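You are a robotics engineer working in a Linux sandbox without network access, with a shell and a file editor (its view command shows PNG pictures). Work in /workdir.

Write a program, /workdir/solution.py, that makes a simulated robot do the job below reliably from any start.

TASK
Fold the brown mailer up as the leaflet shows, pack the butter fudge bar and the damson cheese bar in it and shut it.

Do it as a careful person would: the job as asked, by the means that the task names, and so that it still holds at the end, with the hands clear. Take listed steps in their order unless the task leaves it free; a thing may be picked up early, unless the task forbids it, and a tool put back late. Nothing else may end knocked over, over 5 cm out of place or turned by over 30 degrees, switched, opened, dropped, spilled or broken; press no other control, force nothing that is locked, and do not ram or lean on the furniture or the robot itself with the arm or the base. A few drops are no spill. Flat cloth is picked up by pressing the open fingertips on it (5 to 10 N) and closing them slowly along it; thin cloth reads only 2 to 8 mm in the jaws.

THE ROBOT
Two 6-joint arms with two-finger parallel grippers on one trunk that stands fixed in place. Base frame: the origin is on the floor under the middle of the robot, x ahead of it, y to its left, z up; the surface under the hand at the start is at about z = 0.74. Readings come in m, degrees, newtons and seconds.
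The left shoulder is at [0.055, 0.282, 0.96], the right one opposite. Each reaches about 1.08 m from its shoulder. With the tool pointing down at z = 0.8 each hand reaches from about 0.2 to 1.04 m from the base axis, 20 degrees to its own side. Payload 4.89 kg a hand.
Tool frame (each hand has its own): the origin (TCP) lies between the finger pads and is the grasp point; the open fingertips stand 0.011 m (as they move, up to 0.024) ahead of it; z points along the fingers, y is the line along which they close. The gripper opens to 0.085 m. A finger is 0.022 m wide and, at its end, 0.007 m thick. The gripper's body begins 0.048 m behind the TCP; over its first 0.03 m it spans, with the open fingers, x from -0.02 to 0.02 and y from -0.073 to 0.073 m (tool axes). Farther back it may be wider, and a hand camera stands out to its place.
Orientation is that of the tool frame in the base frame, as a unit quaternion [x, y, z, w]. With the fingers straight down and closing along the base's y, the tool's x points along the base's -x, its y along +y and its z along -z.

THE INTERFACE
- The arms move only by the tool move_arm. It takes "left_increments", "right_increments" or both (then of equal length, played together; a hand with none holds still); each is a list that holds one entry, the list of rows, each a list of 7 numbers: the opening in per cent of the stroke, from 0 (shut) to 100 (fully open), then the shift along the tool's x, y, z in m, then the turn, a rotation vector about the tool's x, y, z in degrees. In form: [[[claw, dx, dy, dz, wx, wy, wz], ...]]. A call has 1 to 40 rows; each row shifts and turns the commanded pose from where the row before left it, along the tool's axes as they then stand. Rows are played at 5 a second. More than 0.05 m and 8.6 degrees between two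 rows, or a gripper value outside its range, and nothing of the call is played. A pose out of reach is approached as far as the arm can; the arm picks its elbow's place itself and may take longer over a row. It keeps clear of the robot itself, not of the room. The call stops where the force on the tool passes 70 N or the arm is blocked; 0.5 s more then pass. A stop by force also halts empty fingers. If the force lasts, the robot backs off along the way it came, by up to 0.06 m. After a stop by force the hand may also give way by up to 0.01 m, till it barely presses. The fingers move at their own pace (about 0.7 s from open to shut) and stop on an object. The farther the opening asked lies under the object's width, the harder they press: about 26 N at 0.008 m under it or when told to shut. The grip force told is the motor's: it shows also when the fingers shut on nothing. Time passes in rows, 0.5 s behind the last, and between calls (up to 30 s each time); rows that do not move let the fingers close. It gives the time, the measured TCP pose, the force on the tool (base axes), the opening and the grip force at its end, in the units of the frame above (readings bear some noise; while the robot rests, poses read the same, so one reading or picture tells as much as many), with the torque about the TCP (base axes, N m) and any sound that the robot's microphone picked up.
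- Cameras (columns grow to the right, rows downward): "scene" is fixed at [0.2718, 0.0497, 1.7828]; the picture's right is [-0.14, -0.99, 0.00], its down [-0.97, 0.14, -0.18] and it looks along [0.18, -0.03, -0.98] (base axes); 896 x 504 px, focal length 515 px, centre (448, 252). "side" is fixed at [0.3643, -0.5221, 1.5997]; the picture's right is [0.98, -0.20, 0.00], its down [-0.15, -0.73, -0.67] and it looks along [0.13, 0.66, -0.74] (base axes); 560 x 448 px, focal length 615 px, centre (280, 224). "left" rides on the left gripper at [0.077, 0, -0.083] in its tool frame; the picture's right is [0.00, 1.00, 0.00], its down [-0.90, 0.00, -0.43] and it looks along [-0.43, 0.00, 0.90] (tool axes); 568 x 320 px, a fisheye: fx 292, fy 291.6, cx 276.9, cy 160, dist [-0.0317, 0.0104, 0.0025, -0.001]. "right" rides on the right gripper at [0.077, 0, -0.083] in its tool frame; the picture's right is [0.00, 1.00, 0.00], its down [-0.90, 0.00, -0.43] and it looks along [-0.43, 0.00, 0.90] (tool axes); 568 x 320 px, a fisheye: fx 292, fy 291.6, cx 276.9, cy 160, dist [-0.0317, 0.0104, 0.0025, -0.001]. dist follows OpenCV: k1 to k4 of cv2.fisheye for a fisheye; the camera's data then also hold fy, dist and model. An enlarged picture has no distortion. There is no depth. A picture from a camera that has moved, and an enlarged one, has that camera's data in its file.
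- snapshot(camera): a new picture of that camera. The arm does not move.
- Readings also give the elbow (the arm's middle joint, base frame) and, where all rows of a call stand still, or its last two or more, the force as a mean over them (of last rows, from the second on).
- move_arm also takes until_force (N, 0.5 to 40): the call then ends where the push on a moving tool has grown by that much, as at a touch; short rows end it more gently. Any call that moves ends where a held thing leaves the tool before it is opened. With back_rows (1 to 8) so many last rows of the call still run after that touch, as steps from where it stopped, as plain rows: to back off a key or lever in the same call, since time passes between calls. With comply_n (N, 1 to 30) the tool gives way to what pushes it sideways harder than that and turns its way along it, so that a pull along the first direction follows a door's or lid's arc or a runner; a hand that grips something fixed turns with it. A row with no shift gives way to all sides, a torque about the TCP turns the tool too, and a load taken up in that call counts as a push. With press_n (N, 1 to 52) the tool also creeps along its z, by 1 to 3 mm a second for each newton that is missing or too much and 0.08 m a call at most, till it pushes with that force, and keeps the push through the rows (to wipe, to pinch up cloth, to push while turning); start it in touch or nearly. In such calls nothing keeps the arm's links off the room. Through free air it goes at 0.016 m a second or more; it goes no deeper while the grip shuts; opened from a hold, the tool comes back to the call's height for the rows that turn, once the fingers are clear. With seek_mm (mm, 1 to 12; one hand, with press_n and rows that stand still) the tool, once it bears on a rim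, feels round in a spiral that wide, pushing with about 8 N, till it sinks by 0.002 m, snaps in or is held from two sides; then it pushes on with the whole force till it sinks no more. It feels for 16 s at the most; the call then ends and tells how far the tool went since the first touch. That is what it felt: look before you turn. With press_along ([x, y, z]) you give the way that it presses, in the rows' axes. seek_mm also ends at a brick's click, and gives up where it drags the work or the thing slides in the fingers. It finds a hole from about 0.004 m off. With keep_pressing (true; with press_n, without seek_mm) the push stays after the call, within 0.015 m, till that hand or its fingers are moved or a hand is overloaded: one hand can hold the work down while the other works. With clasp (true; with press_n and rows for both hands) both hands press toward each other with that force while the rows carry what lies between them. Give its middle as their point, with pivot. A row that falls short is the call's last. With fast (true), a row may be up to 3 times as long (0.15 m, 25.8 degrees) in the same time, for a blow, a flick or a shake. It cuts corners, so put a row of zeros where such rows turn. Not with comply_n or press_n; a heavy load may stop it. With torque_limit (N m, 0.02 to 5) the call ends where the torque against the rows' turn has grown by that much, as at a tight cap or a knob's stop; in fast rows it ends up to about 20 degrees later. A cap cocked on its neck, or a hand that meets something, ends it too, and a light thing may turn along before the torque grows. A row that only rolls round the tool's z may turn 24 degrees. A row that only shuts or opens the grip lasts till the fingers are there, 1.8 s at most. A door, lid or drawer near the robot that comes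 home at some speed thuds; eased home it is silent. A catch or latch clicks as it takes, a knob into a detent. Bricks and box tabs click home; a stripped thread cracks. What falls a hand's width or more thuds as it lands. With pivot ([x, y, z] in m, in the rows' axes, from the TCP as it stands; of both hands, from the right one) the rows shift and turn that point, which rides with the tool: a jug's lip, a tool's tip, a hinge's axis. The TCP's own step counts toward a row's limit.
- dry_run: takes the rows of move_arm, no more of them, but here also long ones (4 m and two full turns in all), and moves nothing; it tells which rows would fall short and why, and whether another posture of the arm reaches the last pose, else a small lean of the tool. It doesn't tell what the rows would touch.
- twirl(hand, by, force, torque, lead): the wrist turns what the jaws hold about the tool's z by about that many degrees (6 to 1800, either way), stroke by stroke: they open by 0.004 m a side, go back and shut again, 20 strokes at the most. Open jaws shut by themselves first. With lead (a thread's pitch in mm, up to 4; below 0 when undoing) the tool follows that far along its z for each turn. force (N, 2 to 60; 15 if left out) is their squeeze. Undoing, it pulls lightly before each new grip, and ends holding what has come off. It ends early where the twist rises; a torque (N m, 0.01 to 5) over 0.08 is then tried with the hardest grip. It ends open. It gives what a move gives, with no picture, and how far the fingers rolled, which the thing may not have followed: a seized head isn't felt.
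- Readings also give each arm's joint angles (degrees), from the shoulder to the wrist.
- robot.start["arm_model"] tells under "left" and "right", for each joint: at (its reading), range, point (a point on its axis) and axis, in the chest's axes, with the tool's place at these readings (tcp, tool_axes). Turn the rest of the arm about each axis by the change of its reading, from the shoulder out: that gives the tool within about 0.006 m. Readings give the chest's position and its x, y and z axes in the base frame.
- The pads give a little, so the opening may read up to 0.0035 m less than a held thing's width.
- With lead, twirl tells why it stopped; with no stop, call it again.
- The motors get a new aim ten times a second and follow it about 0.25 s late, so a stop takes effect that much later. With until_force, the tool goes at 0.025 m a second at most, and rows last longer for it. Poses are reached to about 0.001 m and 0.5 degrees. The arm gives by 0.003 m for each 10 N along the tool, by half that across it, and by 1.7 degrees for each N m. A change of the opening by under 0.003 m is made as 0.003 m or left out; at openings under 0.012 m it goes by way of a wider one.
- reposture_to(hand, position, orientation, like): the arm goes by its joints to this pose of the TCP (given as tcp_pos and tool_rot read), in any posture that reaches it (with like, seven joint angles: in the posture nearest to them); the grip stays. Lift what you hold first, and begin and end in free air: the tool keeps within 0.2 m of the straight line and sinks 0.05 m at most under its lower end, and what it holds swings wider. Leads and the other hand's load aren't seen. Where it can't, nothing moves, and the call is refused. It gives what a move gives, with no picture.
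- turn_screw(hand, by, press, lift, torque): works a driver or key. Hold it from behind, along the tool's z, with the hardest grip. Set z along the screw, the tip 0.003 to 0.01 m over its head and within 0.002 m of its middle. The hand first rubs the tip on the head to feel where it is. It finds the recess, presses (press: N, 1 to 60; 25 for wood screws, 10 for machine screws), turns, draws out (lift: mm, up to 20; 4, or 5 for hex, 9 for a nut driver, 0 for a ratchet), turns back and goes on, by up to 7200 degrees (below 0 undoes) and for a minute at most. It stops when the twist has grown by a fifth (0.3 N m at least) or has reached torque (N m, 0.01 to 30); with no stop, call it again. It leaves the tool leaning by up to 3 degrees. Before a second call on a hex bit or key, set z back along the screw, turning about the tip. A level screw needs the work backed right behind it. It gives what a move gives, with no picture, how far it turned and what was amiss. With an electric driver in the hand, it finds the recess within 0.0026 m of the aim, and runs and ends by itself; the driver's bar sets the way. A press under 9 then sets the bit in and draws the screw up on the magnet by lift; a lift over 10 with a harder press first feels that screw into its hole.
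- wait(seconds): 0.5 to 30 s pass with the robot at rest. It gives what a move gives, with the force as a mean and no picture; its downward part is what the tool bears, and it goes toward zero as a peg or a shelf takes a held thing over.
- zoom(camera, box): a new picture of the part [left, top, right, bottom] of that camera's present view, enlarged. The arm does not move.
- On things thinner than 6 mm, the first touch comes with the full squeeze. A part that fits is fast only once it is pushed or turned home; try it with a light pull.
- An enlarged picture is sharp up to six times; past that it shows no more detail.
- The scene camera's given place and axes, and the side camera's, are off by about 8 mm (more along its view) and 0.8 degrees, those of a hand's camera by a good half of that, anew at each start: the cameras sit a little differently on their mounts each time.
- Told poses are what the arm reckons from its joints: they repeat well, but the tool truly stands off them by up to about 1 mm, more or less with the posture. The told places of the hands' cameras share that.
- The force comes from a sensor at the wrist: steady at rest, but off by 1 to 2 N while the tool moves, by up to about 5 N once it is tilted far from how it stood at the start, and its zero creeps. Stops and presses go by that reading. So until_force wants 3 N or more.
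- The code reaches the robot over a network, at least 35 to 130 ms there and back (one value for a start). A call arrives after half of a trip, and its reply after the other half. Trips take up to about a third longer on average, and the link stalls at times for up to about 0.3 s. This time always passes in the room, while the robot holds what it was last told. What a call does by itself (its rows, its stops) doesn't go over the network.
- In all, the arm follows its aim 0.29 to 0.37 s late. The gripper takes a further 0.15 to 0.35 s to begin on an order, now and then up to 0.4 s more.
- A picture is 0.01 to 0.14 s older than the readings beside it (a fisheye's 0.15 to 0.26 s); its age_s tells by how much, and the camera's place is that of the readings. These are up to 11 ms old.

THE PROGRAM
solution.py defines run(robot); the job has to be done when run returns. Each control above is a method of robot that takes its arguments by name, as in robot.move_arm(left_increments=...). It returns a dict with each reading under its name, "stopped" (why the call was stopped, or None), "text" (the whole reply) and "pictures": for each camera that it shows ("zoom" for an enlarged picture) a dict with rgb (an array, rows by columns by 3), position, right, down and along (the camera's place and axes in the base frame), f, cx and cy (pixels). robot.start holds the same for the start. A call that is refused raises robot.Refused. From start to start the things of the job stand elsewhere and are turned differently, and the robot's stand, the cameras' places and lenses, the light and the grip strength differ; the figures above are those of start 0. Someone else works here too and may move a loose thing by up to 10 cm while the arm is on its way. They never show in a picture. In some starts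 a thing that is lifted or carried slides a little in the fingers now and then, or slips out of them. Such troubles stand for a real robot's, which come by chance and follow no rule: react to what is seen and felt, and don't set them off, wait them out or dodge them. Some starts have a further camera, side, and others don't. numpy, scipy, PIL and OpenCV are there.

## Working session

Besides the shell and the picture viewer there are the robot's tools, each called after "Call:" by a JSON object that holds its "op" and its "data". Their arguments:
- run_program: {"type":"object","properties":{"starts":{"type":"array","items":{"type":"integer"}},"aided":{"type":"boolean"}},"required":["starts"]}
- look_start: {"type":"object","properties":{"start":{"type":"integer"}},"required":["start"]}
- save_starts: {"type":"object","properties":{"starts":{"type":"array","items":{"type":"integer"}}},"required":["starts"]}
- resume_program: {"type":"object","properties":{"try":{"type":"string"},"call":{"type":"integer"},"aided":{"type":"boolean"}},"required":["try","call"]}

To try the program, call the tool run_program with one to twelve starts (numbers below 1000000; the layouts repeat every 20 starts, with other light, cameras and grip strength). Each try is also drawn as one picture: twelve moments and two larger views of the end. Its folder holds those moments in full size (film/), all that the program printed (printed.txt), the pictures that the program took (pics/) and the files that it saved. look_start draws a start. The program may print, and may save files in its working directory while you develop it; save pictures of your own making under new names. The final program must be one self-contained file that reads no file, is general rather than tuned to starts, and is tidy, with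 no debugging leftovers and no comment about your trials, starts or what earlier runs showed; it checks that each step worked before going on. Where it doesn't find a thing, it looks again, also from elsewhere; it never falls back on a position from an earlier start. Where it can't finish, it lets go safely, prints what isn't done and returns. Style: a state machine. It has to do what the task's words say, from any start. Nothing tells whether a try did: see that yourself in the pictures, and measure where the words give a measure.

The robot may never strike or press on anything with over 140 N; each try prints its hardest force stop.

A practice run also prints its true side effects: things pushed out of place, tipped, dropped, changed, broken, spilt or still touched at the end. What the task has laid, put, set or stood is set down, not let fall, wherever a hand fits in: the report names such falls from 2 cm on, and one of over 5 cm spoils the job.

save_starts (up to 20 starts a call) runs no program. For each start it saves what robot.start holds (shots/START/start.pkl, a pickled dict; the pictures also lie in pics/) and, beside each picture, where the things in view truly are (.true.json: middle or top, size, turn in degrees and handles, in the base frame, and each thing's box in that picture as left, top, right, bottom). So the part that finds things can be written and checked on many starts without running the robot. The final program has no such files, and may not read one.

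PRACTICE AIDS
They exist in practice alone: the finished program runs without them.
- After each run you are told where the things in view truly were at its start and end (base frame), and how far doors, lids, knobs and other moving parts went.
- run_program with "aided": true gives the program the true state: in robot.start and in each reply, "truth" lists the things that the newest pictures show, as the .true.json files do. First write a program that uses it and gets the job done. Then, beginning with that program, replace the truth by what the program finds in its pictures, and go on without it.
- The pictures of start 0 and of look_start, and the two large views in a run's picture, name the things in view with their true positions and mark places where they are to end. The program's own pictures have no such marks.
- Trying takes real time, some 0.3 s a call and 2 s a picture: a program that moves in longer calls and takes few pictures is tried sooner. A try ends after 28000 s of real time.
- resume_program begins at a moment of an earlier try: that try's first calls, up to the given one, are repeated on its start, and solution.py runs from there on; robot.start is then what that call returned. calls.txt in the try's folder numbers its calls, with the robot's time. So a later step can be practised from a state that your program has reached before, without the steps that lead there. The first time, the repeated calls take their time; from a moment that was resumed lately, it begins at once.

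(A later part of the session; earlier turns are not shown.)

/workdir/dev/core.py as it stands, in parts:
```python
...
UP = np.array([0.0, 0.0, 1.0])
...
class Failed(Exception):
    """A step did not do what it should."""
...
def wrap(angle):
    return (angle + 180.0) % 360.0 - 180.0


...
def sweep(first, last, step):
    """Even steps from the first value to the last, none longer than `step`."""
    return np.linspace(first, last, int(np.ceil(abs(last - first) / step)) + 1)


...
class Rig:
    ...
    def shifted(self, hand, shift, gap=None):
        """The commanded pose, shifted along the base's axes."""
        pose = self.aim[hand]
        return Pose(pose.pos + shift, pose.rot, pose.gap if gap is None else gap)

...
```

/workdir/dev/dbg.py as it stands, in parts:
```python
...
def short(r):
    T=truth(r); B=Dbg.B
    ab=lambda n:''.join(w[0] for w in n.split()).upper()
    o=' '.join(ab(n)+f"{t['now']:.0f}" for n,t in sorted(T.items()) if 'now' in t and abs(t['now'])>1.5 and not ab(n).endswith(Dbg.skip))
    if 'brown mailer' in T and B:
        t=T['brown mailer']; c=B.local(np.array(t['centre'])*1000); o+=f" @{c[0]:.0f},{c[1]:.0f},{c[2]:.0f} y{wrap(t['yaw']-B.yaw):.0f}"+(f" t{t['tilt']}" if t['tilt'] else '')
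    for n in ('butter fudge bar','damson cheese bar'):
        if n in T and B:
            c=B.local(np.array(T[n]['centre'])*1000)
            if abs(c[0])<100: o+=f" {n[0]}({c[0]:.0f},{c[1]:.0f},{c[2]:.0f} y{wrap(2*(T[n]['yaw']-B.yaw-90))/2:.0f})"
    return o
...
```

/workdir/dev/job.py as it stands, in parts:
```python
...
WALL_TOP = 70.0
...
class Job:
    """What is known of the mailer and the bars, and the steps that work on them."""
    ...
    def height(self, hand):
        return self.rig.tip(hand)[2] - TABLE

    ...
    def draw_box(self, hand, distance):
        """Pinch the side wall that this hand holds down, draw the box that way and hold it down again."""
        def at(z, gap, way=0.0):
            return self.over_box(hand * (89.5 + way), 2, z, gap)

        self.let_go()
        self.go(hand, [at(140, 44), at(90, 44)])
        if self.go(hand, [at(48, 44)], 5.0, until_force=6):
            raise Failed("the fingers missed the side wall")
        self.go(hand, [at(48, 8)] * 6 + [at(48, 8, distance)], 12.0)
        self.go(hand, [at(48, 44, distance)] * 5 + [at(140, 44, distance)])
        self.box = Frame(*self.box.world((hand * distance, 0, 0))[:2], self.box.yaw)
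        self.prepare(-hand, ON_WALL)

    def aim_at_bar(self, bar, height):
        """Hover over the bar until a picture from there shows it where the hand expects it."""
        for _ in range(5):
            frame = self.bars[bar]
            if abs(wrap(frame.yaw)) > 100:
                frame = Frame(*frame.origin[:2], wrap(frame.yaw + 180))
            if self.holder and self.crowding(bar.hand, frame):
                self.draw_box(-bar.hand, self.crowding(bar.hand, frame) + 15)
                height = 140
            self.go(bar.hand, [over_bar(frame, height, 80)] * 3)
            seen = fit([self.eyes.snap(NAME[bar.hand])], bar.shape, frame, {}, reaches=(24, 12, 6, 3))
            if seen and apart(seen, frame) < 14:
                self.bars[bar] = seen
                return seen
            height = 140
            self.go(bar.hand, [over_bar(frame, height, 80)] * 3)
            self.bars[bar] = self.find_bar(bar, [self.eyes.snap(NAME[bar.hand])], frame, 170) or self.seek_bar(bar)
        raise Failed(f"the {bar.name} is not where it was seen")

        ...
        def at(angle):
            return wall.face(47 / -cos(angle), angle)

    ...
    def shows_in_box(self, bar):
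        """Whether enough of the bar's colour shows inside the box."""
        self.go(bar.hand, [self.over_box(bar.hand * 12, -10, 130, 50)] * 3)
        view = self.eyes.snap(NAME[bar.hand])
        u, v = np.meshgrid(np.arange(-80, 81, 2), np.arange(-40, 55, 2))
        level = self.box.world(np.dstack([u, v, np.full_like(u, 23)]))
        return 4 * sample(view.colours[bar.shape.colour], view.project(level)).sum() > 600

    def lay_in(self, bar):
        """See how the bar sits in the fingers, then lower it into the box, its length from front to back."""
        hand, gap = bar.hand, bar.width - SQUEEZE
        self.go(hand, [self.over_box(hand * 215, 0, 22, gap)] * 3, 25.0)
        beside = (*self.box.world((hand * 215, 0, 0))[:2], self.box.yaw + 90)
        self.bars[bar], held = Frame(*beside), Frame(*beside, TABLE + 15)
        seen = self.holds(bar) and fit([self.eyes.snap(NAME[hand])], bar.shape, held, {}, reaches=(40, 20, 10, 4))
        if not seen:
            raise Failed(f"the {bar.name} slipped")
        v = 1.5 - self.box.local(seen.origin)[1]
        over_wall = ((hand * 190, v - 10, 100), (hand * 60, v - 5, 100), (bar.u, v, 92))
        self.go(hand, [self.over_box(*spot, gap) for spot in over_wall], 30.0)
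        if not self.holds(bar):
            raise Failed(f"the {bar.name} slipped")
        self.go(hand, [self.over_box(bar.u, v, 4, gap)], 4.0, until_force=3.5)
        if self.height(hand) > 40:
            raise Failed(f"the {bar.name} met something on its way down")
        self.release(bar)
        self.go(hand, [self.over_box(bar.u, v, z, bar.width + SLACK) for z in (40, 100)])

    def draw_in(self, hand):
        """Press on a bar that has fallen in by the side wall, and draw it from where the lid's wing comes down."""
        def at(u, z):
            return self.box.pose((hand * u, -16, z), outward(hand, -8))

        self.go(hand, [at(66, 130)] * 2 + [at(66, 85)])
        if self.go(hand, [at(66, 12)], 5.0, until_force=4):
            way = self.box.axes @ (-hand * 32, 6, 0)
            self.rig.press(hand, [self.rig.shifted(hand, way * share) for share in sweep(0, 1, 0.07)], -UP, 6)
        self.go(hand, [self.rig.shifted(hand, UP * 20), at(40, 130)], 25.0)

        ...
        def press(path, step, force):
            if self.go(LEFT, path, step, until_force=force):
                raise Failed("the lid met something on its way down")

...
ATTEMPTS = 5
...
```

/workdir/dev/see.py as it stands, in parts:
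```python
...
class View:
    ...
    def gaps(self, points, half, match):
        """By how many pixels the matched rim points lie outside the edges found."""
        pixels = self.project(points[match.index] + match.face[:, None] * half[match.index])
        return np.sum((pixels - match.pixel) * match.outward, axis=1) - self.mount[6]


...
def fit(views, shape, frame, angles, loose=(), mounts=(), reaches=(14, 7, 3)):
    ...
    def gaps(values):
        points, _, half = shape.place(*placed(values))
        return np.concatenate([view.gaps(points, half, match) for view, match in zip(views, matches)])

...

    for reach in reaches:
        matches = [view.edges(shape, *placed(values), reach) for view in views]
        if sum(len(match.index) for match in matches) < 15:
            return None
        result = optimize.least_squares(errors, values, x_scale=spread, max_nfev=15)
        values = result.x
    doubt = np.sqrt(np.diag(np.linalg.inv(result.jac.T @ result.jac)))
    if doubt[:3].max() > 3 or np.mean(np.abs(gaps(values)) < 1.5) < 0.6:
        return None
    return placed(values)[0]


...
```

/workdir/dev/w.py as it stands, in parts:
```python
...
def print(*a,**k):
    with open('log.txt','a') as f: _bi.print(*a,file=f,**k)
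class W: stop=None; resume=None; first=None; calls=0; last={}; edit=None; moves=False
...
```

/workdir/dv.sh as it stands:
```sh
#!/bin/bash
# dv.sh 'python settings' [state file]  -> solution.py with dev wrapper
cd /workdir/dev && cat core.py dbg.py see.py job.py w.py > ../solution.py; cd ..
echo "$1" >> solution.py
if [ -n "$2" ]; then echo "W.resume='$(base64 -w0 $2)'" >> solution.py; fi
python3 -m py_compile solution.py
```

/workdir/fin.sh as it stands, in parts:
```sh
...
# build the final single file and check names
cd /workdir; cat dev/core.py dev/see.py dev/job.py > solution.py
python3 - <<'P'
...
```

View /workdir/pics/m.png

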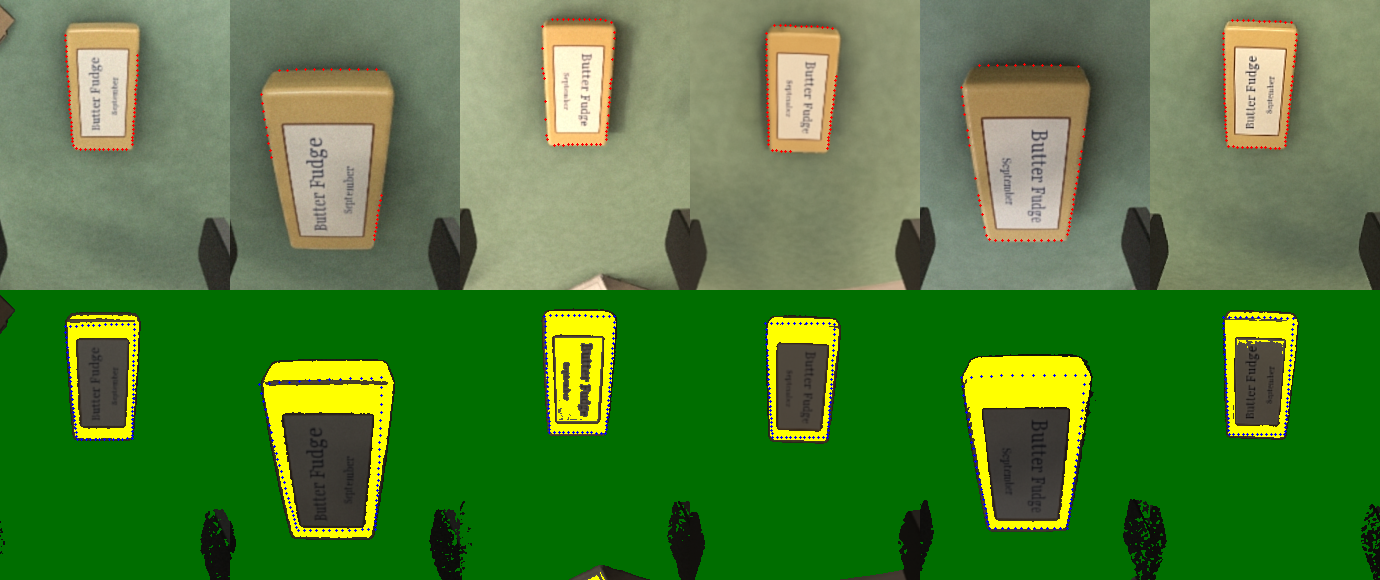

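```bash
cd /workdir; python3 - <<'P'
def sub(s,a,b):
    assert s.count(a)==1,(s.count(a),a); return s.replace(a,b)
s=open('dev/see.py').read()
s=sub(s,"np.mean(np.abs(gaps(values)) < 1.5) < 0.6","np.mean(np.abs(gaps(values)) < reaches[-1] / 2) < 0.6")
open('dev/see.py','w').write(s)
s=open('dev/job.py').read()
s=sub(s,"reaches=(24, 12, 6, 3))","reaches=(24, 12, 8, 6))")
s=sub(s,"reaches=(40, 20, 10, 4))","reaches=(40, 20, 10, 6))")
open('dev/job.py','w').write(s)
open('dev/w.py','a').write('''
# practice drops: W.drop={'b':[u,..],'d':[u,..]} lets the bar go at |u| on the way over the wall
W.drop={}
_lay=Job.lay_in; _go=Job.go
def _lay_in(s,bar):
    todo=W.drop.get(bar.name[0])
    def go(s,hand,path,step=45.0,**k):
        if todo and step==30.0 and len(path)==3:
            u=todo.pop(0); a,b=path[0],path[1]; f=(190-u)/130; p=a._replace(pos=a.pos+(b.pos-a.pos)*f)
            _go(s,hand,[a,p,p],step); _go(s,hand,[p._replace(gap=56)]*5+[p]*4); print('  DROPPED at',u); path=path[1:]
        return _go(s,hand,path,step,**k)
    Job.go=go
    try: return _lay(s,bar)
    finally: Job.go=_go
Job.lay_in=_lay_in
''')
P
./dv.sh "W.moves=True;W.drop={'b':[135,66],'d':[125,72]}" runs/035_start13/state_0243_pack_fudge.pk
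```

```text
(no output)
```

Call:
{"op": "resume_program", "data": {"try": "035_start13", "call": 243, "aided": true}}

```text
start 13: the program ran to its end; ended at 821 s after 217 calls; force stops 2, the hardest at 77 N; side effects: fudge slab was dropped, not set down; damson slab was dropped, not set down; butter fudge bar was let fall 6 cm into its place; damson cheese bar was let fall 8 cm into its place; picture: runs/042_start13/film.png
truly, at the start (base frame, m): brown mailer middle [0.381, -0.046, 0.741], turned -59.0 degrees; butter fudge bar middle [0.53, 0.222, 0.75], turned 154.0 degrees; brown mailer inside top [0.385, -0.044, 0.743], turned -59.0 degrees; damson cheese bar middle [0.513, -0.349, 0.75], turned -139.0 degrees; brown mailer right inner wall middle [0.486, -0.217, 0.741], turned to 0.0 degrees (shut 90.0, open 0.0); brown mailer left lid wing middle [0.483, 0.141, 0.741], turned to 0.0 degrees (shut 90.0, open 0.0); brown mailer tuck flap middle [0.612, 0.095, 0.741], turned to -0.0 degrees (shut 90.0, open 0.0); brown mailer lid middle [0.538, 0.05, 0.741], turned to -0.0 degrees (shut 90.0, open 0.0); brown mailer right wall top middle [0.467, -0.186, 0.741], turned to 0.0 degrees (shut 90.0, open 0.0); brown mailer left back ear middle [0.399, 0.101, 0.741], turned to 0.0 degrees (shut 90.0, open 0.0); brown mailer right outer wall middle [0.448, -0.154, 0.741], turned to -0.0 degrees (shut 90.0, open 0.0); brown mailer back wall middle [0.461, 0.002, 0.741], turned to -0.0 degrees (shut 90.0, open 0.0); leaflet middle [0.802, 0.044, 0.873], turned -76.0 degrees; brown mailer right back ear middle [0.52, -0.098, 0.741], turned to 0.0 degrees (shut 90.0, open 0.0); brown mailer right lid wing middle [0.594, -0.041,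 0.741], turned to 0.0 degrees (shut 90.0, open 0.0); brown mailer right front ear middle [0.364, -0.193, 0.741], turned to -0.0 degrees (shut 90.0, open 0.0)
truly, at the end (base frame, m): brown mailer middle [0.398, -0.099, 0.741], turned -85.0 degrees; butter fudge bar middle [0.393, -0.042, 0.767], turned -172.0 degrees; brown mailer inside top [0.402, -0.098, 0.743], turned -85.0 degrees; damson cheese bar middle [0.402, -0.223, 0.75], turned -175.0 degrees; brown mailer right lid wing middle [0.467, -0.2, 0.866], turned to 0.1 degrees (shut 90.0, open 0.0); brown mailer left lid wing middle [0.448, 0.013, 0.866], turned to 0.2 degrees (shut 90.0, open 0.0); brown mailer right wall top middle [0.406, -0.189, 0.808], turned to 91.7 degrees (shut 90.0, open 0.0); brown mailer left wall top middle [0.39, -0.009, 0.809], turned to 83.8 degrees (shut 90.0, open 0.0); brown mailer right outer wall middle [0.406, -0.192, 0.775], turned to 89.6 degrees (shut 90.0, open 0.0); brown mailer left outer wall middle [0.39, -0.006, 0.775], turned to 89.6 degrees (shut 90.0, open 0.0); brown mailer right front ear middle [0.373, -0.191, 0.774], turned to 89.5 degrees (shut 90.0, open 0.0); brown mailer right inner wall middle [0.406, -0.185, 0.775], turned to 87.7 degrees (shut 90.0, open 0.0); brown mailer right back ear middle [0.439, -0.186, 0.774], turned to 89.5 degrees (shut 90.0, open 0.0); brown mailer left inner wall middle [0.391, -0.013, 0.776], turned to 95.6 degrees (shut 90.0, open 0.0); brown mailer left front ear middle [0.357, -0.012, 0.774], turned to 89.5 degrees (shut 90.0, open 0.0); brown mailer left back ear middle [0.423, -0.006, 0.774], turned to 89.5 degrees (shut 90.0, open 0.0)
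truly, parts that move: brown mailer right inner wall turns from 90 (shut) to 0 (open) degrees: 0 at the start, 0 to 131.6 on the way, 87.7 at the end; brown mailer left lid wing turns from 90 (shut) to 0 (open) degrees: 0 at the start, 0 to 0.2 on the way, 0.2 at the end; brown mailer tuck flap turns from 90 (shut) to 0 (open) degrees: -0 at the start, -41.7 to 69.9 on the way, 2 at the end; brown mailer lid turns from 90 (shut) to 0 (open) degrees: -0 at the start, -0 to 3.6 on the way, 0.5 at the end; brown mailer right wall top turns from 90 (shut) to 0 (open) degrees: 0 at the start, -0.9 to 93.9 on the way, 91.7 at the end; brown mailer left back ear turns from 90 (shut) to 0 (open) degrees: 0 at the start, -60.3 to 157.4 on the way, 89.5 at the end; brown mailer right outer wall turns from 90 (shut) to 0 (open) degrees: -0 at the start, -0.1 to 90.5 on the way, 89.6 at the end; brown mailer back wall turns from 90 (shut) to 0 (open) degrees: -0 at the start, -0.3 to 158.8 on the way, 89.5 at the end
```

```bash
cd /workdir; cat > dl.sh <<'E'
#!/bin/bash
# dl.sh RUN_startS [width]: log with panel angles stripped
grep -vE 'TEXT' /workdir/runs/$1/log.txt | sed -E 's/\| [A-Z0-9 -]*/| /; s/ \(the readings.*//; s/stopped in row/row/' | cut -c1-${2:-130}
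E
chmod +x dl.sh; ./dl.sh 042_start13 | sed -n '14,230p' | grep -vE 'o85 .*\| *@|o8[01] \|' | head -150
```

```text
487s l(-277,181,8) e-1,-1,1 o80 [rF37] | @1,0,3 y-0 t1 
489s l(-277,181,8) F0.8,0.6,1.6 o47 [rF37] | @1,0,3 y-0 t1 
491s l(-276,182,23) F0.3,-0.8,-2.0 o47 [rF37] | @1,0,3 y-0 t1 
494s l(-215,0,23) F0.3,-0.0,-2.3 o47 [rF37] | @1,0,3 y-0 t1 
  fit#263 b n1 moved 2.3 err -0.4,-0.5,-0.1
496s l(-135,-8,101) F-0.0,-0.4,-1.9 o47 [rF37] | @1,0,3 y-0 t1 
499s l(-134,-8,100) o43 [rF37] | @1,0,2 y-0 t1 heard: thud 
  DROPPED at 135
501s l(-15,0,92) o43 [rF37] | @1,0,2 y-0 t1 
Could not pack the butter fudge bar: the butter fudge bar slipped.
504s l(-14,-24,181) o57 [rF36] | @1,0,2 y-0 
505s l(-15,-23,250) o57 [rF36] | @1,0,2 y-0 t1 
510s r(130,-23,170) F-0.7,-0.8,-1.0 o50 | @1,0,1 y-0 
== pack fudge try1 call 271 t=510 cpu=0
  fit#274 b n2 moved 1.5 err -1.6,0.8,0.4
514s r(133,-25,168) F0.3,-1.2,-0.8 o50 | @2,-1,1 y-0 
516s r(93,-25,86) o50 | @2,-1,1 y-0 
518s r(93,-24,70) o50 STOP touch | @2,-1,1 y-0 
520s r(93,-23,70) e0,-2,14 F0.6,-4.5,35.1 o53 | @2,-1,2 y-0 
524s l(-12,-11,130) o50 [rF35] | @2,-1,2 y-0 
  inbox#282 False [4, 0]
531s l(-214,-2,140) o80 [rF35] | @2,0,2 y-0 
  fit#285 b n1 moved -1.0 err None
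532s l(-214,-2,140) o80 [rF35] | @2,0,2 y-0 
535s r(132,-24,169) F-0.1,-1.0,-1.4 o50 | @2,0,1 y-0 
538s r(90,1,90) o44 | @2,0,1 y-0 
541s r(90,2,48) o44 | @2,0,1 y-0 
544s r(154,2,48) o10 | @65,-1,2 y-0 
546s r(155,2,140) o44 | @65,-1,1 y-0 
  fit#296 b n2 moved 2.2 err -1.2,1.1,-0.1
552s r(132,-25,168) o50 | @1,-1,1 y0 
553s r(93,-24,85) F0.5,-1.2,-0.9 o50 | @1,-1,1 y0 
555s r(93,-24,70) o50 STOP touch | @0,-1,1 y0 
558s r(93,-24,70) e0,-2,15 F0.2,-4.8,36.5 o53 | @0,-0,2 y0 
561s l(-199,-12,140) o80 [rF36] | @0,-0,2 y0 
  fit#304 b n1 moved 1.3 err 0.2,-0.8,-0.3
563s l(-199,-11,45) o80 [rF36] | @0,-0,2 y0 
  fit#306 b n1 moved 1.4 err -0.7,-1.3,-0.1
564s l(-200,-11,32) o80 [rF37] | @0,-0,2 y0 
565s l(-200,-12,7) o80 [rF36] | @0,-0,2 y0 
567s l(-200,-11,7) o47 [rF36] | @0,-0,2 y0 
568s l(-200,-11,23) F0.3,-0.1,-2.0 o47 [rF36] | @0,-0,2 y0 
570s l(-215,-1,23) F0.4,0.3,-2.2 o47 [rF36] | @0,-0,2 y0 
  fit#312 b n1 moved 2.0 err -1.6,-0.4,-0.3
572s l(-66,-6,101) F0.1,-0.0,-2.0 o47 [rF36] | @0,-0,2 y0 b(-67,-6,104 y0) 
575s l(-66,-6,101) e-0,-2,1 o43 [rF35] | @0,-0,1 y0 b(-56,-1,27 y2) 
  DROPPED at 66
577s l(-15,-1,92) o43 [rF36] | @0,-0,1 y0 b(-56,-1,27 y2) 
Could not pack the butter fudge bar: the butter fudge bar slipped.
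581s l(-15,-26,182) o57 [rF35] | @0,-0,1 y0 b(-56,-1,27 y2) 
582s l(-15,-26,250) o57 [rF35] | @0,-0,1 y0 b(-56,-1,27 y2) 
587s r(131,-24,169) F0.2,-0.9,-1.1 o50 | @0,-0,1 y0 b(-56,-1,27 y2) 
== pack fudge try2 call 320 t=587 cpu=1
  fit#323 b n2 moved 0.5 err -0.4,0.5,-0.0
590s r(132,-25,168) o50 | @0,-1,1 y0 b(-56,-2,27 y2) 
592s r(93,-25,85) o50 | @0,-1,1 y0 b(-56,-2,27 y2) 
594s r(93,-25,70) o50 STOP touch | @0,-1,1 y0 b(-56,-2,27 y2) 
596s r(93,-23,69) e-1,-2,14 F-2.9,-5.5,35.7 o53 | @0,-1,2 y0 b(-56,-2,27 y2) 
600s l(-12,-11,130) o50 [rF36] | @0,-1,2 y0 b(-56,-2,27 y2) 
  inbox#331 True [2176, 0]
603s l(-66,-17,85) [rF36] | @0,-1,1 y0 b(-56,-2,27 y2) 
605s l(-66,-17,53) F-1.0,-0.8,4.2 [rF36] STOP touch | @0,-1,1 y0 b(-56,-2,27 y2) 
609s l(-34,-11,50) F-0.7,0.4,3.3 [rF35] | @0,-1,1 y0 b(-52,0,28 y3) 
610s l(-41,-16,131) [rF35] | @0,-1,1 y0 b(-57,-1,27 y3) 
614s l(26,2,33) [rF36] | @0,-1,1 y0 b(-57,-1,27 y3) 
616s l(26,3,11) [rF36] | @0,-1,1 y0 b(-57,-1,27 y3) 
618s l(-12,3,12) [rF35] | @0,-1,1 y0 b(-57,-1,27 y3) 
620s l(-9,0,100) [rF35] | @0,-1,1 y0 b(-57,-1,27 y3) 
622s l(-13,-10,130) o50 [rF36] | @0,-1,1 y0 b(-57,-1,27 y3) 
  inbox#341 True [2214, 0]
623s l(-170,-39,161) o50 [rF35] | @0,-1,1 y0 b(-57,-1,27 y3) 
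== pack damson try0 call 342 t=623 cpu=2
625s r(132,-23,169) F0.3,-1.2,-1.4 o50 | @0,-1,1 y0 b(-57,-1,27 y3) 
  fit#347 b n2 moved 0.7 err -0.8,1.0,-0.0
631s l(-133,-25,168) o50 | @1,-1,1 y0 b(-56,-1,27 y3) 
632s l(-94,-25,85) e-1,-1,0 o50 | @1,-1,1 y0 b(-56,-1,27 y3) 
635s l(-94,-25,70) o50 STOP touch | @1,-1,1 y0 b(-56,-1,27 y3) 
637s l(-93,-25,69) e-1,-2,14 F-2.9,-4.2,35.0 o52 | @1,0,1 y0 b(-56,-1,27 y3) 
  fit#355 d n1 moved 9.3 err -0.1,-1.0,-0.6
  fit#357 d n1 moved 0.5 err -0.5,-0.9,-0.5
646s [lF35] r(260,92,7) o46 | @2,-0,1 y0 b(-56,-1,27 y3) 
647s [lF35] r(260,92,23) F0.1,-1.6,-1.6 o46 | @2,-0,1 y0 b(-56,-1,27 y3) 
649s [lF35] r(216,-0,23) o46 | @2,-0,1 y0 b(-56,-1,27 y3) 
  fit#363 d n1 moved 1.0 err -0.4,-0.3,-0.1
651s [lF35] r(124,-7,101) o46 | @2,-0,1 y0 b(-56,-1,27 y3) 
654s [lF35] r(125,-8,100) o42 | @2,-0,1 y0 b(-56,0,27 y3) heard: thud 
  DROPPED at 125
656s [lF35] r(17,1,92) o42 | @2,-0,1 y0 b(-56,0,27 y3) 
Could not pack the damson cheese bar: the damson cheese bar slipped.
659s [lF34] r(17,-24,183) o56 | @2,-0,1 y0 b(-56,0,27 y3) 
660s [lF34] r(17,-24,250) F-0.6,-1.5,-0.4 o56 | @2,-0,1 y0 b(-56,0,27 y3) 
666s l(-132,-25,169) o50 | @2,-0,1 y0 b(-55,-0,27 y3) 
== pack damson try1 call 371 t=666 cpu=2
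  fit#374 b n2 moved 1.6 err -3.5,0.4,-0.0
670s l(-132,-25,169) o50 | @3,-0,1 y0 b(-54,-0,27 y3) 
671s l(-93,-25,85) o50 | @3,-0,1 y0 b(-54,-0,27 y3) 
674s l(-93,-25,69) o50 STOP touch | @3,-0,1 y0 b(-54,-0,27 y3) 
676s l(-92,-24,69) e-0,-2,14 F-0.8,-4.2,34.7 o52 | @3,-0,2 y0 b(-54,-0,27 y3) 
679s [lF35] r(12,-10,131) o50 | @3,-0,2 y0 b(-54,-0,27 y3) 
  inbox#382 False [2392, 0]
  fit#385 d n1 moved -1.0 err None
690s l(-132,-23,168) F-0.1,-1.0,-1.3 o50 | @3,-0,1 y0 b(-54,-0,27 y3) 
693s l(-90,2,90) o44 | @3,-0,1 y0 b(-54,-0,27 y3) 
695s l(-89,2,54) o44 STOP touch | @3,-0,1 y0 b(-54,-0,27 y3) 
Could not pack the damson cheese bar: the fingers missed the side wall.
699s l(-89,-22,143) o58 | @3,-0,1 y0 b(-54,-0,27 y3) 
700s l(-90,-22,251) o58 | @3,-0,1 y0 b(-54,-0,27 y3) 
== pack damson try2 call 397 t=711 cpu=2
  fit#399 b n2 moved 1.1 err -2.4,0.6,-0.0
713s l(-133,-25,168) F-0.2,-1.3,-0.6 o50 | @2,-1,1 y0 b(-55,-1,27 y3) 
715s l(-94,-24,85) o50 | @2,-1,1 y0 b(-55,-1,27 y3) 
717s l(-94,-24,69) F-0.9,-1.0,0.2 o50 STOP touch | @2,-1,1 y0 b(-55,-1,27 y3) 
719s l(-93,-23,68) e-1,-2,14 F-2.4,-4.0,34.9 o52 | @2,-1,1 y0 b(-55,-1,27 y3) 
722s [lF35] r(12,-11,130) F1.3,-0.8,0.7 o50 | @2,-1,1 y0 b(-55,-1,27 y3) 
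  inbox#407 False [2365, 0]
728s l(-132,-23,168) F-0.2,-0.8,-1.1 o50 | @2,-1,1 y0 b(-55,-1,27 y3) 
731s l(-90,2,90) o44 | @2,-1,1 y0 b(-55,-1,27 y3) 
734s l(-90,2,54) o44 STOP touch | @2,-1,1 y0 b(-55,-1,27 y3) 
Could not pack the damson cheese bar: the fingers missed the side wall.
738s l(-89,-22,144) o58 | @2,-1,1 y0 b(-55,-1,27 y3) 
739s l(-89,-22,250) o58 | @2,-1,1 y0 b(-55,-1,27 y3) 
== pack damson try3 call 418 t=748 cpu=3
  fit#420 b n2 moved 0.6 err -3.0,0.6,-0.0
750s l(-132,-23,169) F-0.7,-1.0,-0.8 o50 | @3,-1,1 y0 b(-54,-1,27 y3) 
751s l(-93,-23,85) F-0.9,-0.9,-0.5 o50 | @3,-1,1 y0 b(-54,-1,27 y3) 
753s l(-93,-23,69) o50 STOP touch | @3,-1,1 y0 b(-54,-1,27 y3) 
756s l(-92,-23,68) e-1,-2,15 F-3.4,-3.9,36.6 o53 | @3,-1,1 y0 b(-54,-1,27 y3) 
759s [lF37] r(11,-11,130) F0.4,-1.3,0.0 o50 | @3,-1,1 y0 b(-54,-1,27 y3) 
  inbox#428 False [2387, 0]
764s l(-131,-22,169) o50 | @3,-1,1 y0 b(-54,-1,27 y3) 
768s l(-90,2,90) o44 | @3,-1,1 y0 b(-54,-1,27 y3) 
770s l(-89,2,54) o44 STOP touch | @3,-1,1 y0 b(-54,-1,27 y3) 
Could not pack the damson cheese bar: the fingers missed the side wall.
774s l(-90,-22,144) o58 | @3,-1,1 y0 b(-54,-1,27 y3) 
775s l(-89,-22,250) o58 | @3,-1,1 y0 b(-54,-1,27 y3) 
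== pack damson try4 call 439 t=784 cpu=3
  fit#441 b n2 moved 0.4 err -2.7,0.9,-0.0
786s l(-132,-24,168) F-0.8,-0.6,-0.9 o50 | @3,-1,1 y0 b(-54,-1,27 y3) 
788s l(-93,-24,86) o50 | @3,-1,1 y0 b(-54,-1,27 y3) 
790s l(-93,-24,69) o50 STOP touch | @3,-1,1 y0 b(-54,-1,27 y3) 
792s l(-92,-23,69) e-1,-2,15 F-2.8,-3.9,36.7 o53 | @3,-1,1 y0 b(-54,-1,27 y3) 
795s [lF37] r(12,-10,131) F0.9,-1.4,0.2 o50 | @3,-1,1 y0 b(-54,-1,27 y3) 
  inbox#449 False [2369, 0]
802s l(-131,-22,168) o50 | @3,-1,1 y0 b(-54,-1,27 y3) 
805s l(-90,2,90) o44 | @3,-1,1 y0 b(-54,-1,27 y3) 
807s l(-90,2,54) o44 STOP touch | @3,-1,1 y0 b(-54,-1,27 y3) 
Could not pack the damson cheese bar: the fingers missed the side wall.
811s l(-90,-22,144) F-0.5,-0.7,-1.2 o58 | @3,-1,1 y0 b(-54,-1,27 y3) 
812s l(-90,-22,249) o58 | @3,-1,1 y0 b(-54,-1,27 y3) 
Not done: pack the damson cheese bar; fold the tuck flap; fold the lid's right wing; fold the lid's left wing; shut the lid.
```

```bash
cd /workdir; python3 - <<'P'
def sub(s,a,b):
    assert s.count(a)==1,(s.count(a),a); return s.replace(a,b)
s=open('dev/job.py').read()
s=sub(s,'''        self.go(hand, [at(140, 44), at(90, 44)])
        if self.go(hand, [at(48, 44)], 5.0, until_force=6):
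            raise Failed("the fingers missed the side wall")
        self.go(hand, [at(48, 8)] * 6 + [at(48, 8, distance)], 12.0)
        self.go(hand, [at(48, 44, distance)] * 5 + [at(140, 44, distance)])
''','''        self.go(hand, [at(140, 34), at(85, 34)])
        self.go(hand, [at(57, 34)], 5.0, until_force=6)
        if self.height(hand) > WALL_TOP - 6:
            raise Failed("the fingers missed the side wall")
        self.go(hand, [at(57, 8)] * 6 + [at(57, 8, distance)], 12.0)
        self.go(hand, [at(57, 34, distance)] * 5 + [at(140, 34, distance)])
''')
s=sub(s,'''            way = self.box.axes @ (-hand * 32, 6, 0)
            self.rig.press(hand, [self.rig.shifted(hand, way * share) for share in sweep(0, 1, 0.07)], -UP, 6)
''','''            way = self.box.axes @ (-hand * 35, 6, 0)
            shares = [0] * 5 + list(sweep(0, 1, 0.05))
            self.rig.press(hand, [self.rig.shifted(hand, way * share) for share in shares], -UP, 8)
''')
open('dev/job.py','w').write(s)
s=open('dev/dbg.py').read()
s=s.replace('''y{wrap(2*(T[n]['yaw']-B.yaw-90))/2:.0f})"''','''y{wrap(2*(T[n]['yaw']-B.yaw-90))/2:.0f} t{T[n].get('tilt')})"''')
open('dev/dbg.py','w').write(s)
P
./dv.sh "W.moves=True;W.drop={'b':[78],'d':[122,60]}" runs/035_start13/state_0243_pack_fudge.pk
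```

```text
(no output)
```

Call:
{"op": "resume_program", "data": {"try": "035_start13", "call": 243, "aided": true}}

```text
start 13: the program ran to its end; ended at 822 s after 200 calls; force stops 0; side effects: fudge slab was dropped, not set down; damson slab was dropped, not set down; butter fudge bar was let fall 8 cm into its place; damson cheese bar was let fall 9 cm into its place; picture: runs/043_start13/film.png
truly, at the start (base frame, m): brown mailer middle [0.381, -0.046, 0.741], turned -59.0 degrees; butter fudge bar middle [0.53, 0.222, 0.75], turned 154.0 degrees; brown mailer inside top [0.385, -0.044, 0.743], turned -59.0 degrees; damson cheese bar middle [0.513, -0.349, 0.75], turned -139.0 degrees; brown mailer right inner wall middle [0.486, -0.217, 0.741], turned to 0.0 degrees (shut 90.0, open 0.0); brown mailer left lid wing middle [0.483, 0.141, 0.741], turned to 0.0 degrees (shut 90.0, open 0.0); brown mailer tuck flap middle [0.612, 0.095, 0.741], turned to -0.0 degrees (shut 90.0, open 0.0); brown mailer lid middle [0.538, 0.05, 0.741], turned to -0.0 degrees (shut 90.0, open 0.0); brown mailer right wall top middle [0.467, -0.186, 0.741], turned to 0.0 degrees (shut 90.0, open 0.0); brown mailer left back ear middle [0.399, 0.101, 0.741], turned to 0.0 degrees (shut 90.0, open 0.0); brown mailer right outer wall middle [0.448, -0.154, 0.741], turned to -0.0 degrees (shut 90.0, open 0.0); brown mailer back wall middle [0.461, 0.002, 0.741], turned to -0.0 degrees (shut 90.0, open 0.0); leaflet middle [0.802, 0.044, 0.873], turned -76.0 degrees; brown mailer right back ear middle [0.52, -0.098, 0.741], turned to 0.0 degrees (shut 90.0, open 0.0); brown mailer right lid wing middle [0.594, -0.041, 0.741], turned to 0.0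 degrees (shut 90.0, open 0.0); brown mailer right front ear middle [0.364, -0.193, 0.741], turned to -0.0 degrees (shut 90.0, open 0.0)
truly, at the end (base frame, m): brown mailer middle [0.384, 0.049, 0.741], turned -85.0 degrees; damson cheese bar middle [0.388, 0.022, 0.753], turned -175.0 degrees; brown mailer right wall top middle [0.392, -0.041, 0.808], turned to 92.9 degrees (shut 90.0, open 0.0); brown mailer left wall top middle [0.376, 0.139, 0.809], turned to 82.2 degrees (shut 90.0, open 0.0); brown mailer right outer wall middle [0.392, -0.044, 0.775], turned to 89.6 degrees (shut 90.0, open 0.0); brown mailer left outer wall middle [0.375, 0.142, 0.775], turned to 89.6 degrees (shut 90.0, open 0.0); brown mailer right lid wing middle [0.392, -0.032, 0.781], turned to 91.6 degrees (shut 90.0, open 0.0); brown mailer left lid wing middle [0.377, 0.13, 0.781], turned to 90.6 degrees (shut 90.0, open 0.0); brown mailer left inner wall middle [0.376, 0.135, 0.776], turned to 97.2 degrees (shut 90.0, open 0.0); brown mailer right inner wall middle [0.391, -0.037, 0.775], turned to 86.5 degrees (shut 90.0, open 0.0); brown mailer lid middle [0.384, 0.049, 0.806], turned to 91.2 degrees (shut 90.0, open 0.0); brown mailer front wall middle [0.324, 0.044, 0.775], turned to 89.3 degrees (shut 90.0, open 0.0); brown mailer tuck flap middle [0.327, 0.044, 0.774], turned to 88.4 degrees (shut 90.0, open 0.0); brown mailer back wall middle [0.442, 0.054, 0.775], turned to 91.1 degrees (shut 90.0, open 0.0)
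truly, parts that move: brown mailer right inner wall turns from 90 (shut) to 0 (open) degrees: 0 at the start, 0 to 86.5 on the way, 86.5 at the end; brown mailer left lid wing turns from 90 (shut) to 0 (open) degrees: 0 at the start, 0 to 167.1 on the way, 90.6 at the end; brown mailer tuck flap turns from 90 (shut) to 0 (open) degrees: -0 at the start, -0 to 112.5 on the way, 88.4 at the end; brown mailer lid turns from 90 (shut) to 0 (open) degrees: -0 at the start, -1.4 to 91.2 on the way, 91.2 at the end; brown mailer right wall top turns from 90 (shut) to 0 (open) degrees: 0 at the start, 0 to 93.1 on the way, 92.9 at the end; brown mailer left back ear turns from 90 (shut) to 0 (open) degrees: 0 at the start, 0 to 90 on the way, 89.8 at the end; brown mailer right outer wall turns from 90 (shut) to 0 (open) degrees: -0 at the start, -0 to 90.4 on the way, 89.6 at the end; brown mailer back wall turns from 90 (shut) to 0 (open) degrees: -0 at the start, -0 to 91.1 on the way, 91.1 at the end
```

```bash
cd /workdir; ./dl.sh 043_start13 | grep -E -A1 'DROPPED|Could|^==|inbox|STOP touch.*b\(|,57\)|Not done|gauge|shut\.' | grep -vE '^--|,(69|70|68)\) .*o5|fit#|o57|o56' | cut -c1-125
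```

```text
== pack fudge try0 call 243 t=467 cpu=0
469s l(-70,-13,109) | @4,-1,1 y-0 
  DROPPED at 78
501s l(-15,-0,92) o43 [rF36] | @1,1,1 y-0 b(-46,-4,13 y-0 t180) 
Could not pack the butter fudge bar: the butter fudge bar slipped.
== pack fudge try1 call 271 t=510 cpu=0
512s l(-255,-10,215) o85 r(255,-10,215) o85 | 
  inbox#282 True [3487, 0]
526s l(-66,-16,85) [rF35] | @1,-0,1 y-0 b(-46,-5,13 y-0 t180) 
530s l(-66,-17,24) [rF34] STOP touch | @1,-0,1 y-0 b(-46,-5,13 y-0 t180) 
535s l(-32,-10,24) e-2,0,3 F-4.4,0.1,8.7 [rF34] | @1,-0,1 y-0 b(-12,1,13 y-0 t180) 
  inbox#292 True [3770, 0]
550s l(-171,-40,160) o50 [rF37] | @1,-0,1 y1 b(-50,1,13 y1 t180) 
== pack damson try0 call 293 t=550 cpu=1
552s r(131,-23,169) o50 | @1,-0,1 y1 b(-50,1,13 y1 t180) 
  DROPPED at 122
582s [lF34] r(17,-0,92) o42 | @2,-0,1 y1 b(-49,2,13 y1 t180) 
Could not pack the damson cheese bar: the damson cheese bar slipped.
== pack damson try1 call 322 t=592 cpu=1
593s l(-255,-10,215) o85 r(255,-10,216) F0.4,-1.1,-0.8 o85 | @2,-0,1 y1 b(-49,2,13 y1 t180) 
  inbox#333 False [3808, 0]
608s [lF34] r(255,-10,216) o85 | @2,-1,1 y1 b(-49,1,13 y1 t180) 
620s l(-89,2,57) o34 | @2,-1,1 y1 b(-49,1,13 y1 t180) 
624s l(-174,2,57) o10 | @-83,-0,1 y-0 
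626s l(-174,2,140) o34 | @-83,-0,1 y-0 
  DROPPED at 60
656s [lF35] r(17,1,92) o42 | @1,-0,1 y-0 b(-54,1,13 y2 t180) d(62,-4,13 y-0 t0) 
Could not pack the damson cheese bar: the damson cheese bar slipped.
== pack damson try2 call 371 t=667 cpu=2
670s l(-255,-10,215) o85 r(255,-11,216) F-0.1,-1.3,-1.1 o85 | @1,-0,1 y-0 b(-54,1,13 y2 t180) d(62,-4,13 y-0 t0) 
  inbox#382 True [3793, 808]
684s [lF35] r(66,-16,84) | @2,-0,1 y-0 b(-53,1,13 y2 t180) d(63,-4,13 y-0 t0) 
687s [lF36] r(66,-17,24) F0.5,-1.3,1.8 STOP touch | @2,-0,1 y-0 b(-53,1,13 y2 t180) d(63,-4,13 y-0 t0) 
693s [lF36] r(32,-10,24) e2,-1,3 F4.8,-1.3,6.9 | @2,-0,1 y-0 b(-53,1,13 y2 t180) d(29,2,13 y-0 t0) 
  inbox#388 True [3733, 1092]
700s [lF35] r(171,-40,159) e2,0,-1 F-0.4,-1.3,-0.1 o50 | @2,-0,1 y-0 b(-53,2,13 y2 t180) d(29,2,13 y-0 t0) 
== fold tuck try0 call 389 t=700 cpu=2
705s [lF36] r(93,61,227) F-0.3,-1.7,-1.0 o50 | @2,-0,1 y-0 b(-53,2,13 y2 t180) d(29,2,13 y-0 t0) 
  gauge tuck 39 true 37.6
== right wing try0 call 395 t=720 cpu=2
727s [lF35] r(119,115,116) e-1,-2,-1 F0.3,-1.2,-1.4 o50 | @2,-0,1 y-0 b(-52,2,13 y1 t180) d(29,2,13 y-0 t0) 
  gauge ('wing', 1) 85 true 91.7
== left wing try0 call 402 t=747 cpu=2
750s l(-132,-23,169) F-0.4,-1.0,-0.8 o50 | @2,-0,1 y-0 b(-52,2,13 y1 t180) d(29,2,13 y-0 t0) 
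  gauge ('wing', -1) 91 true 90.6
== shut try0 call 420 t=788 cpu=2
790s r(132,-23,169) F0.3,-0.8,-1.0 o50 | @1,-1,1 y0 b(-53,1,13 y1 t180) d(29,2,13 y0 t0) 
  gauge lid 90 true 91.2
  gauge tuck 90 true 88.4
The mailer is folded, packed and shut.
```

```bash
cd /workdir; grep -h 'inbox' runs/03[45]_*/log.txt runs/04[23]_*/log.txt | sed -E 's/ *inbox#[0-9]+ //' | sort | awk '{printf "%s; ",$0}' | cut -c1-1200
```

```text
False [0, 0]; False [0, 0]; False [1817, 0]; False [2365, 0]; False [2369, 0]; False [2387, 0]; False [2392, 0]; False [3, 0]; False [3808, 0]; False [4, 0]; True [1376, 1225]; True [1388, 0]; True [1391, 1455]; True [1421, 1444]; True [1423, 1497]; True [1440, 1428]; True [1441, 0]; True [1442, 1538]; True [1468, 0]; True [1474, 0]; True [1475, 0]; True [1482, 1319]; True [1486, 0]; True [1492, 1416]; True [1496, 0]; True [1510, 1414]; True [1514, 0]; True [1514, 0]; True [1516, 0]; True [1519, 1545]; True [1521, 0]; True [1522, 1554]; True [1531, 0]; True [1561, 0]; True [1570, 0]; True [1581, 0]; True [1594, 1446]; True [1598, 0]; True [1610, 1556]; True [1619, 1602]; True [1656, 1465]; True [1692, 1555]; True [2176, 0]; True [2214, 0]; True [3487, 0]; True [3733, 1092]; True [3770, 0]; True [3793, 808]; 
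```

```bash
cd /workdir; sed -i 's/view.project(level)).sum() > 600/view.project(level)).sum() > 300/' dev/job.py; ./fin.sh; cp solution.py dev/solution_v3.py; ./dv.sh "W.moves=True"
```

```text
undefined [] unused ['run']
Failed unused [] missing set()
Frame unused [] missing set()
Rig unused [] missing set()
Shape unused [] missing set()
View unused [] missing set()
Eyes unused [] missing set()
Table unused [] missing set()
Flap unused [] missing set()
Job unused [] missing set()
lines 1607 long []
```

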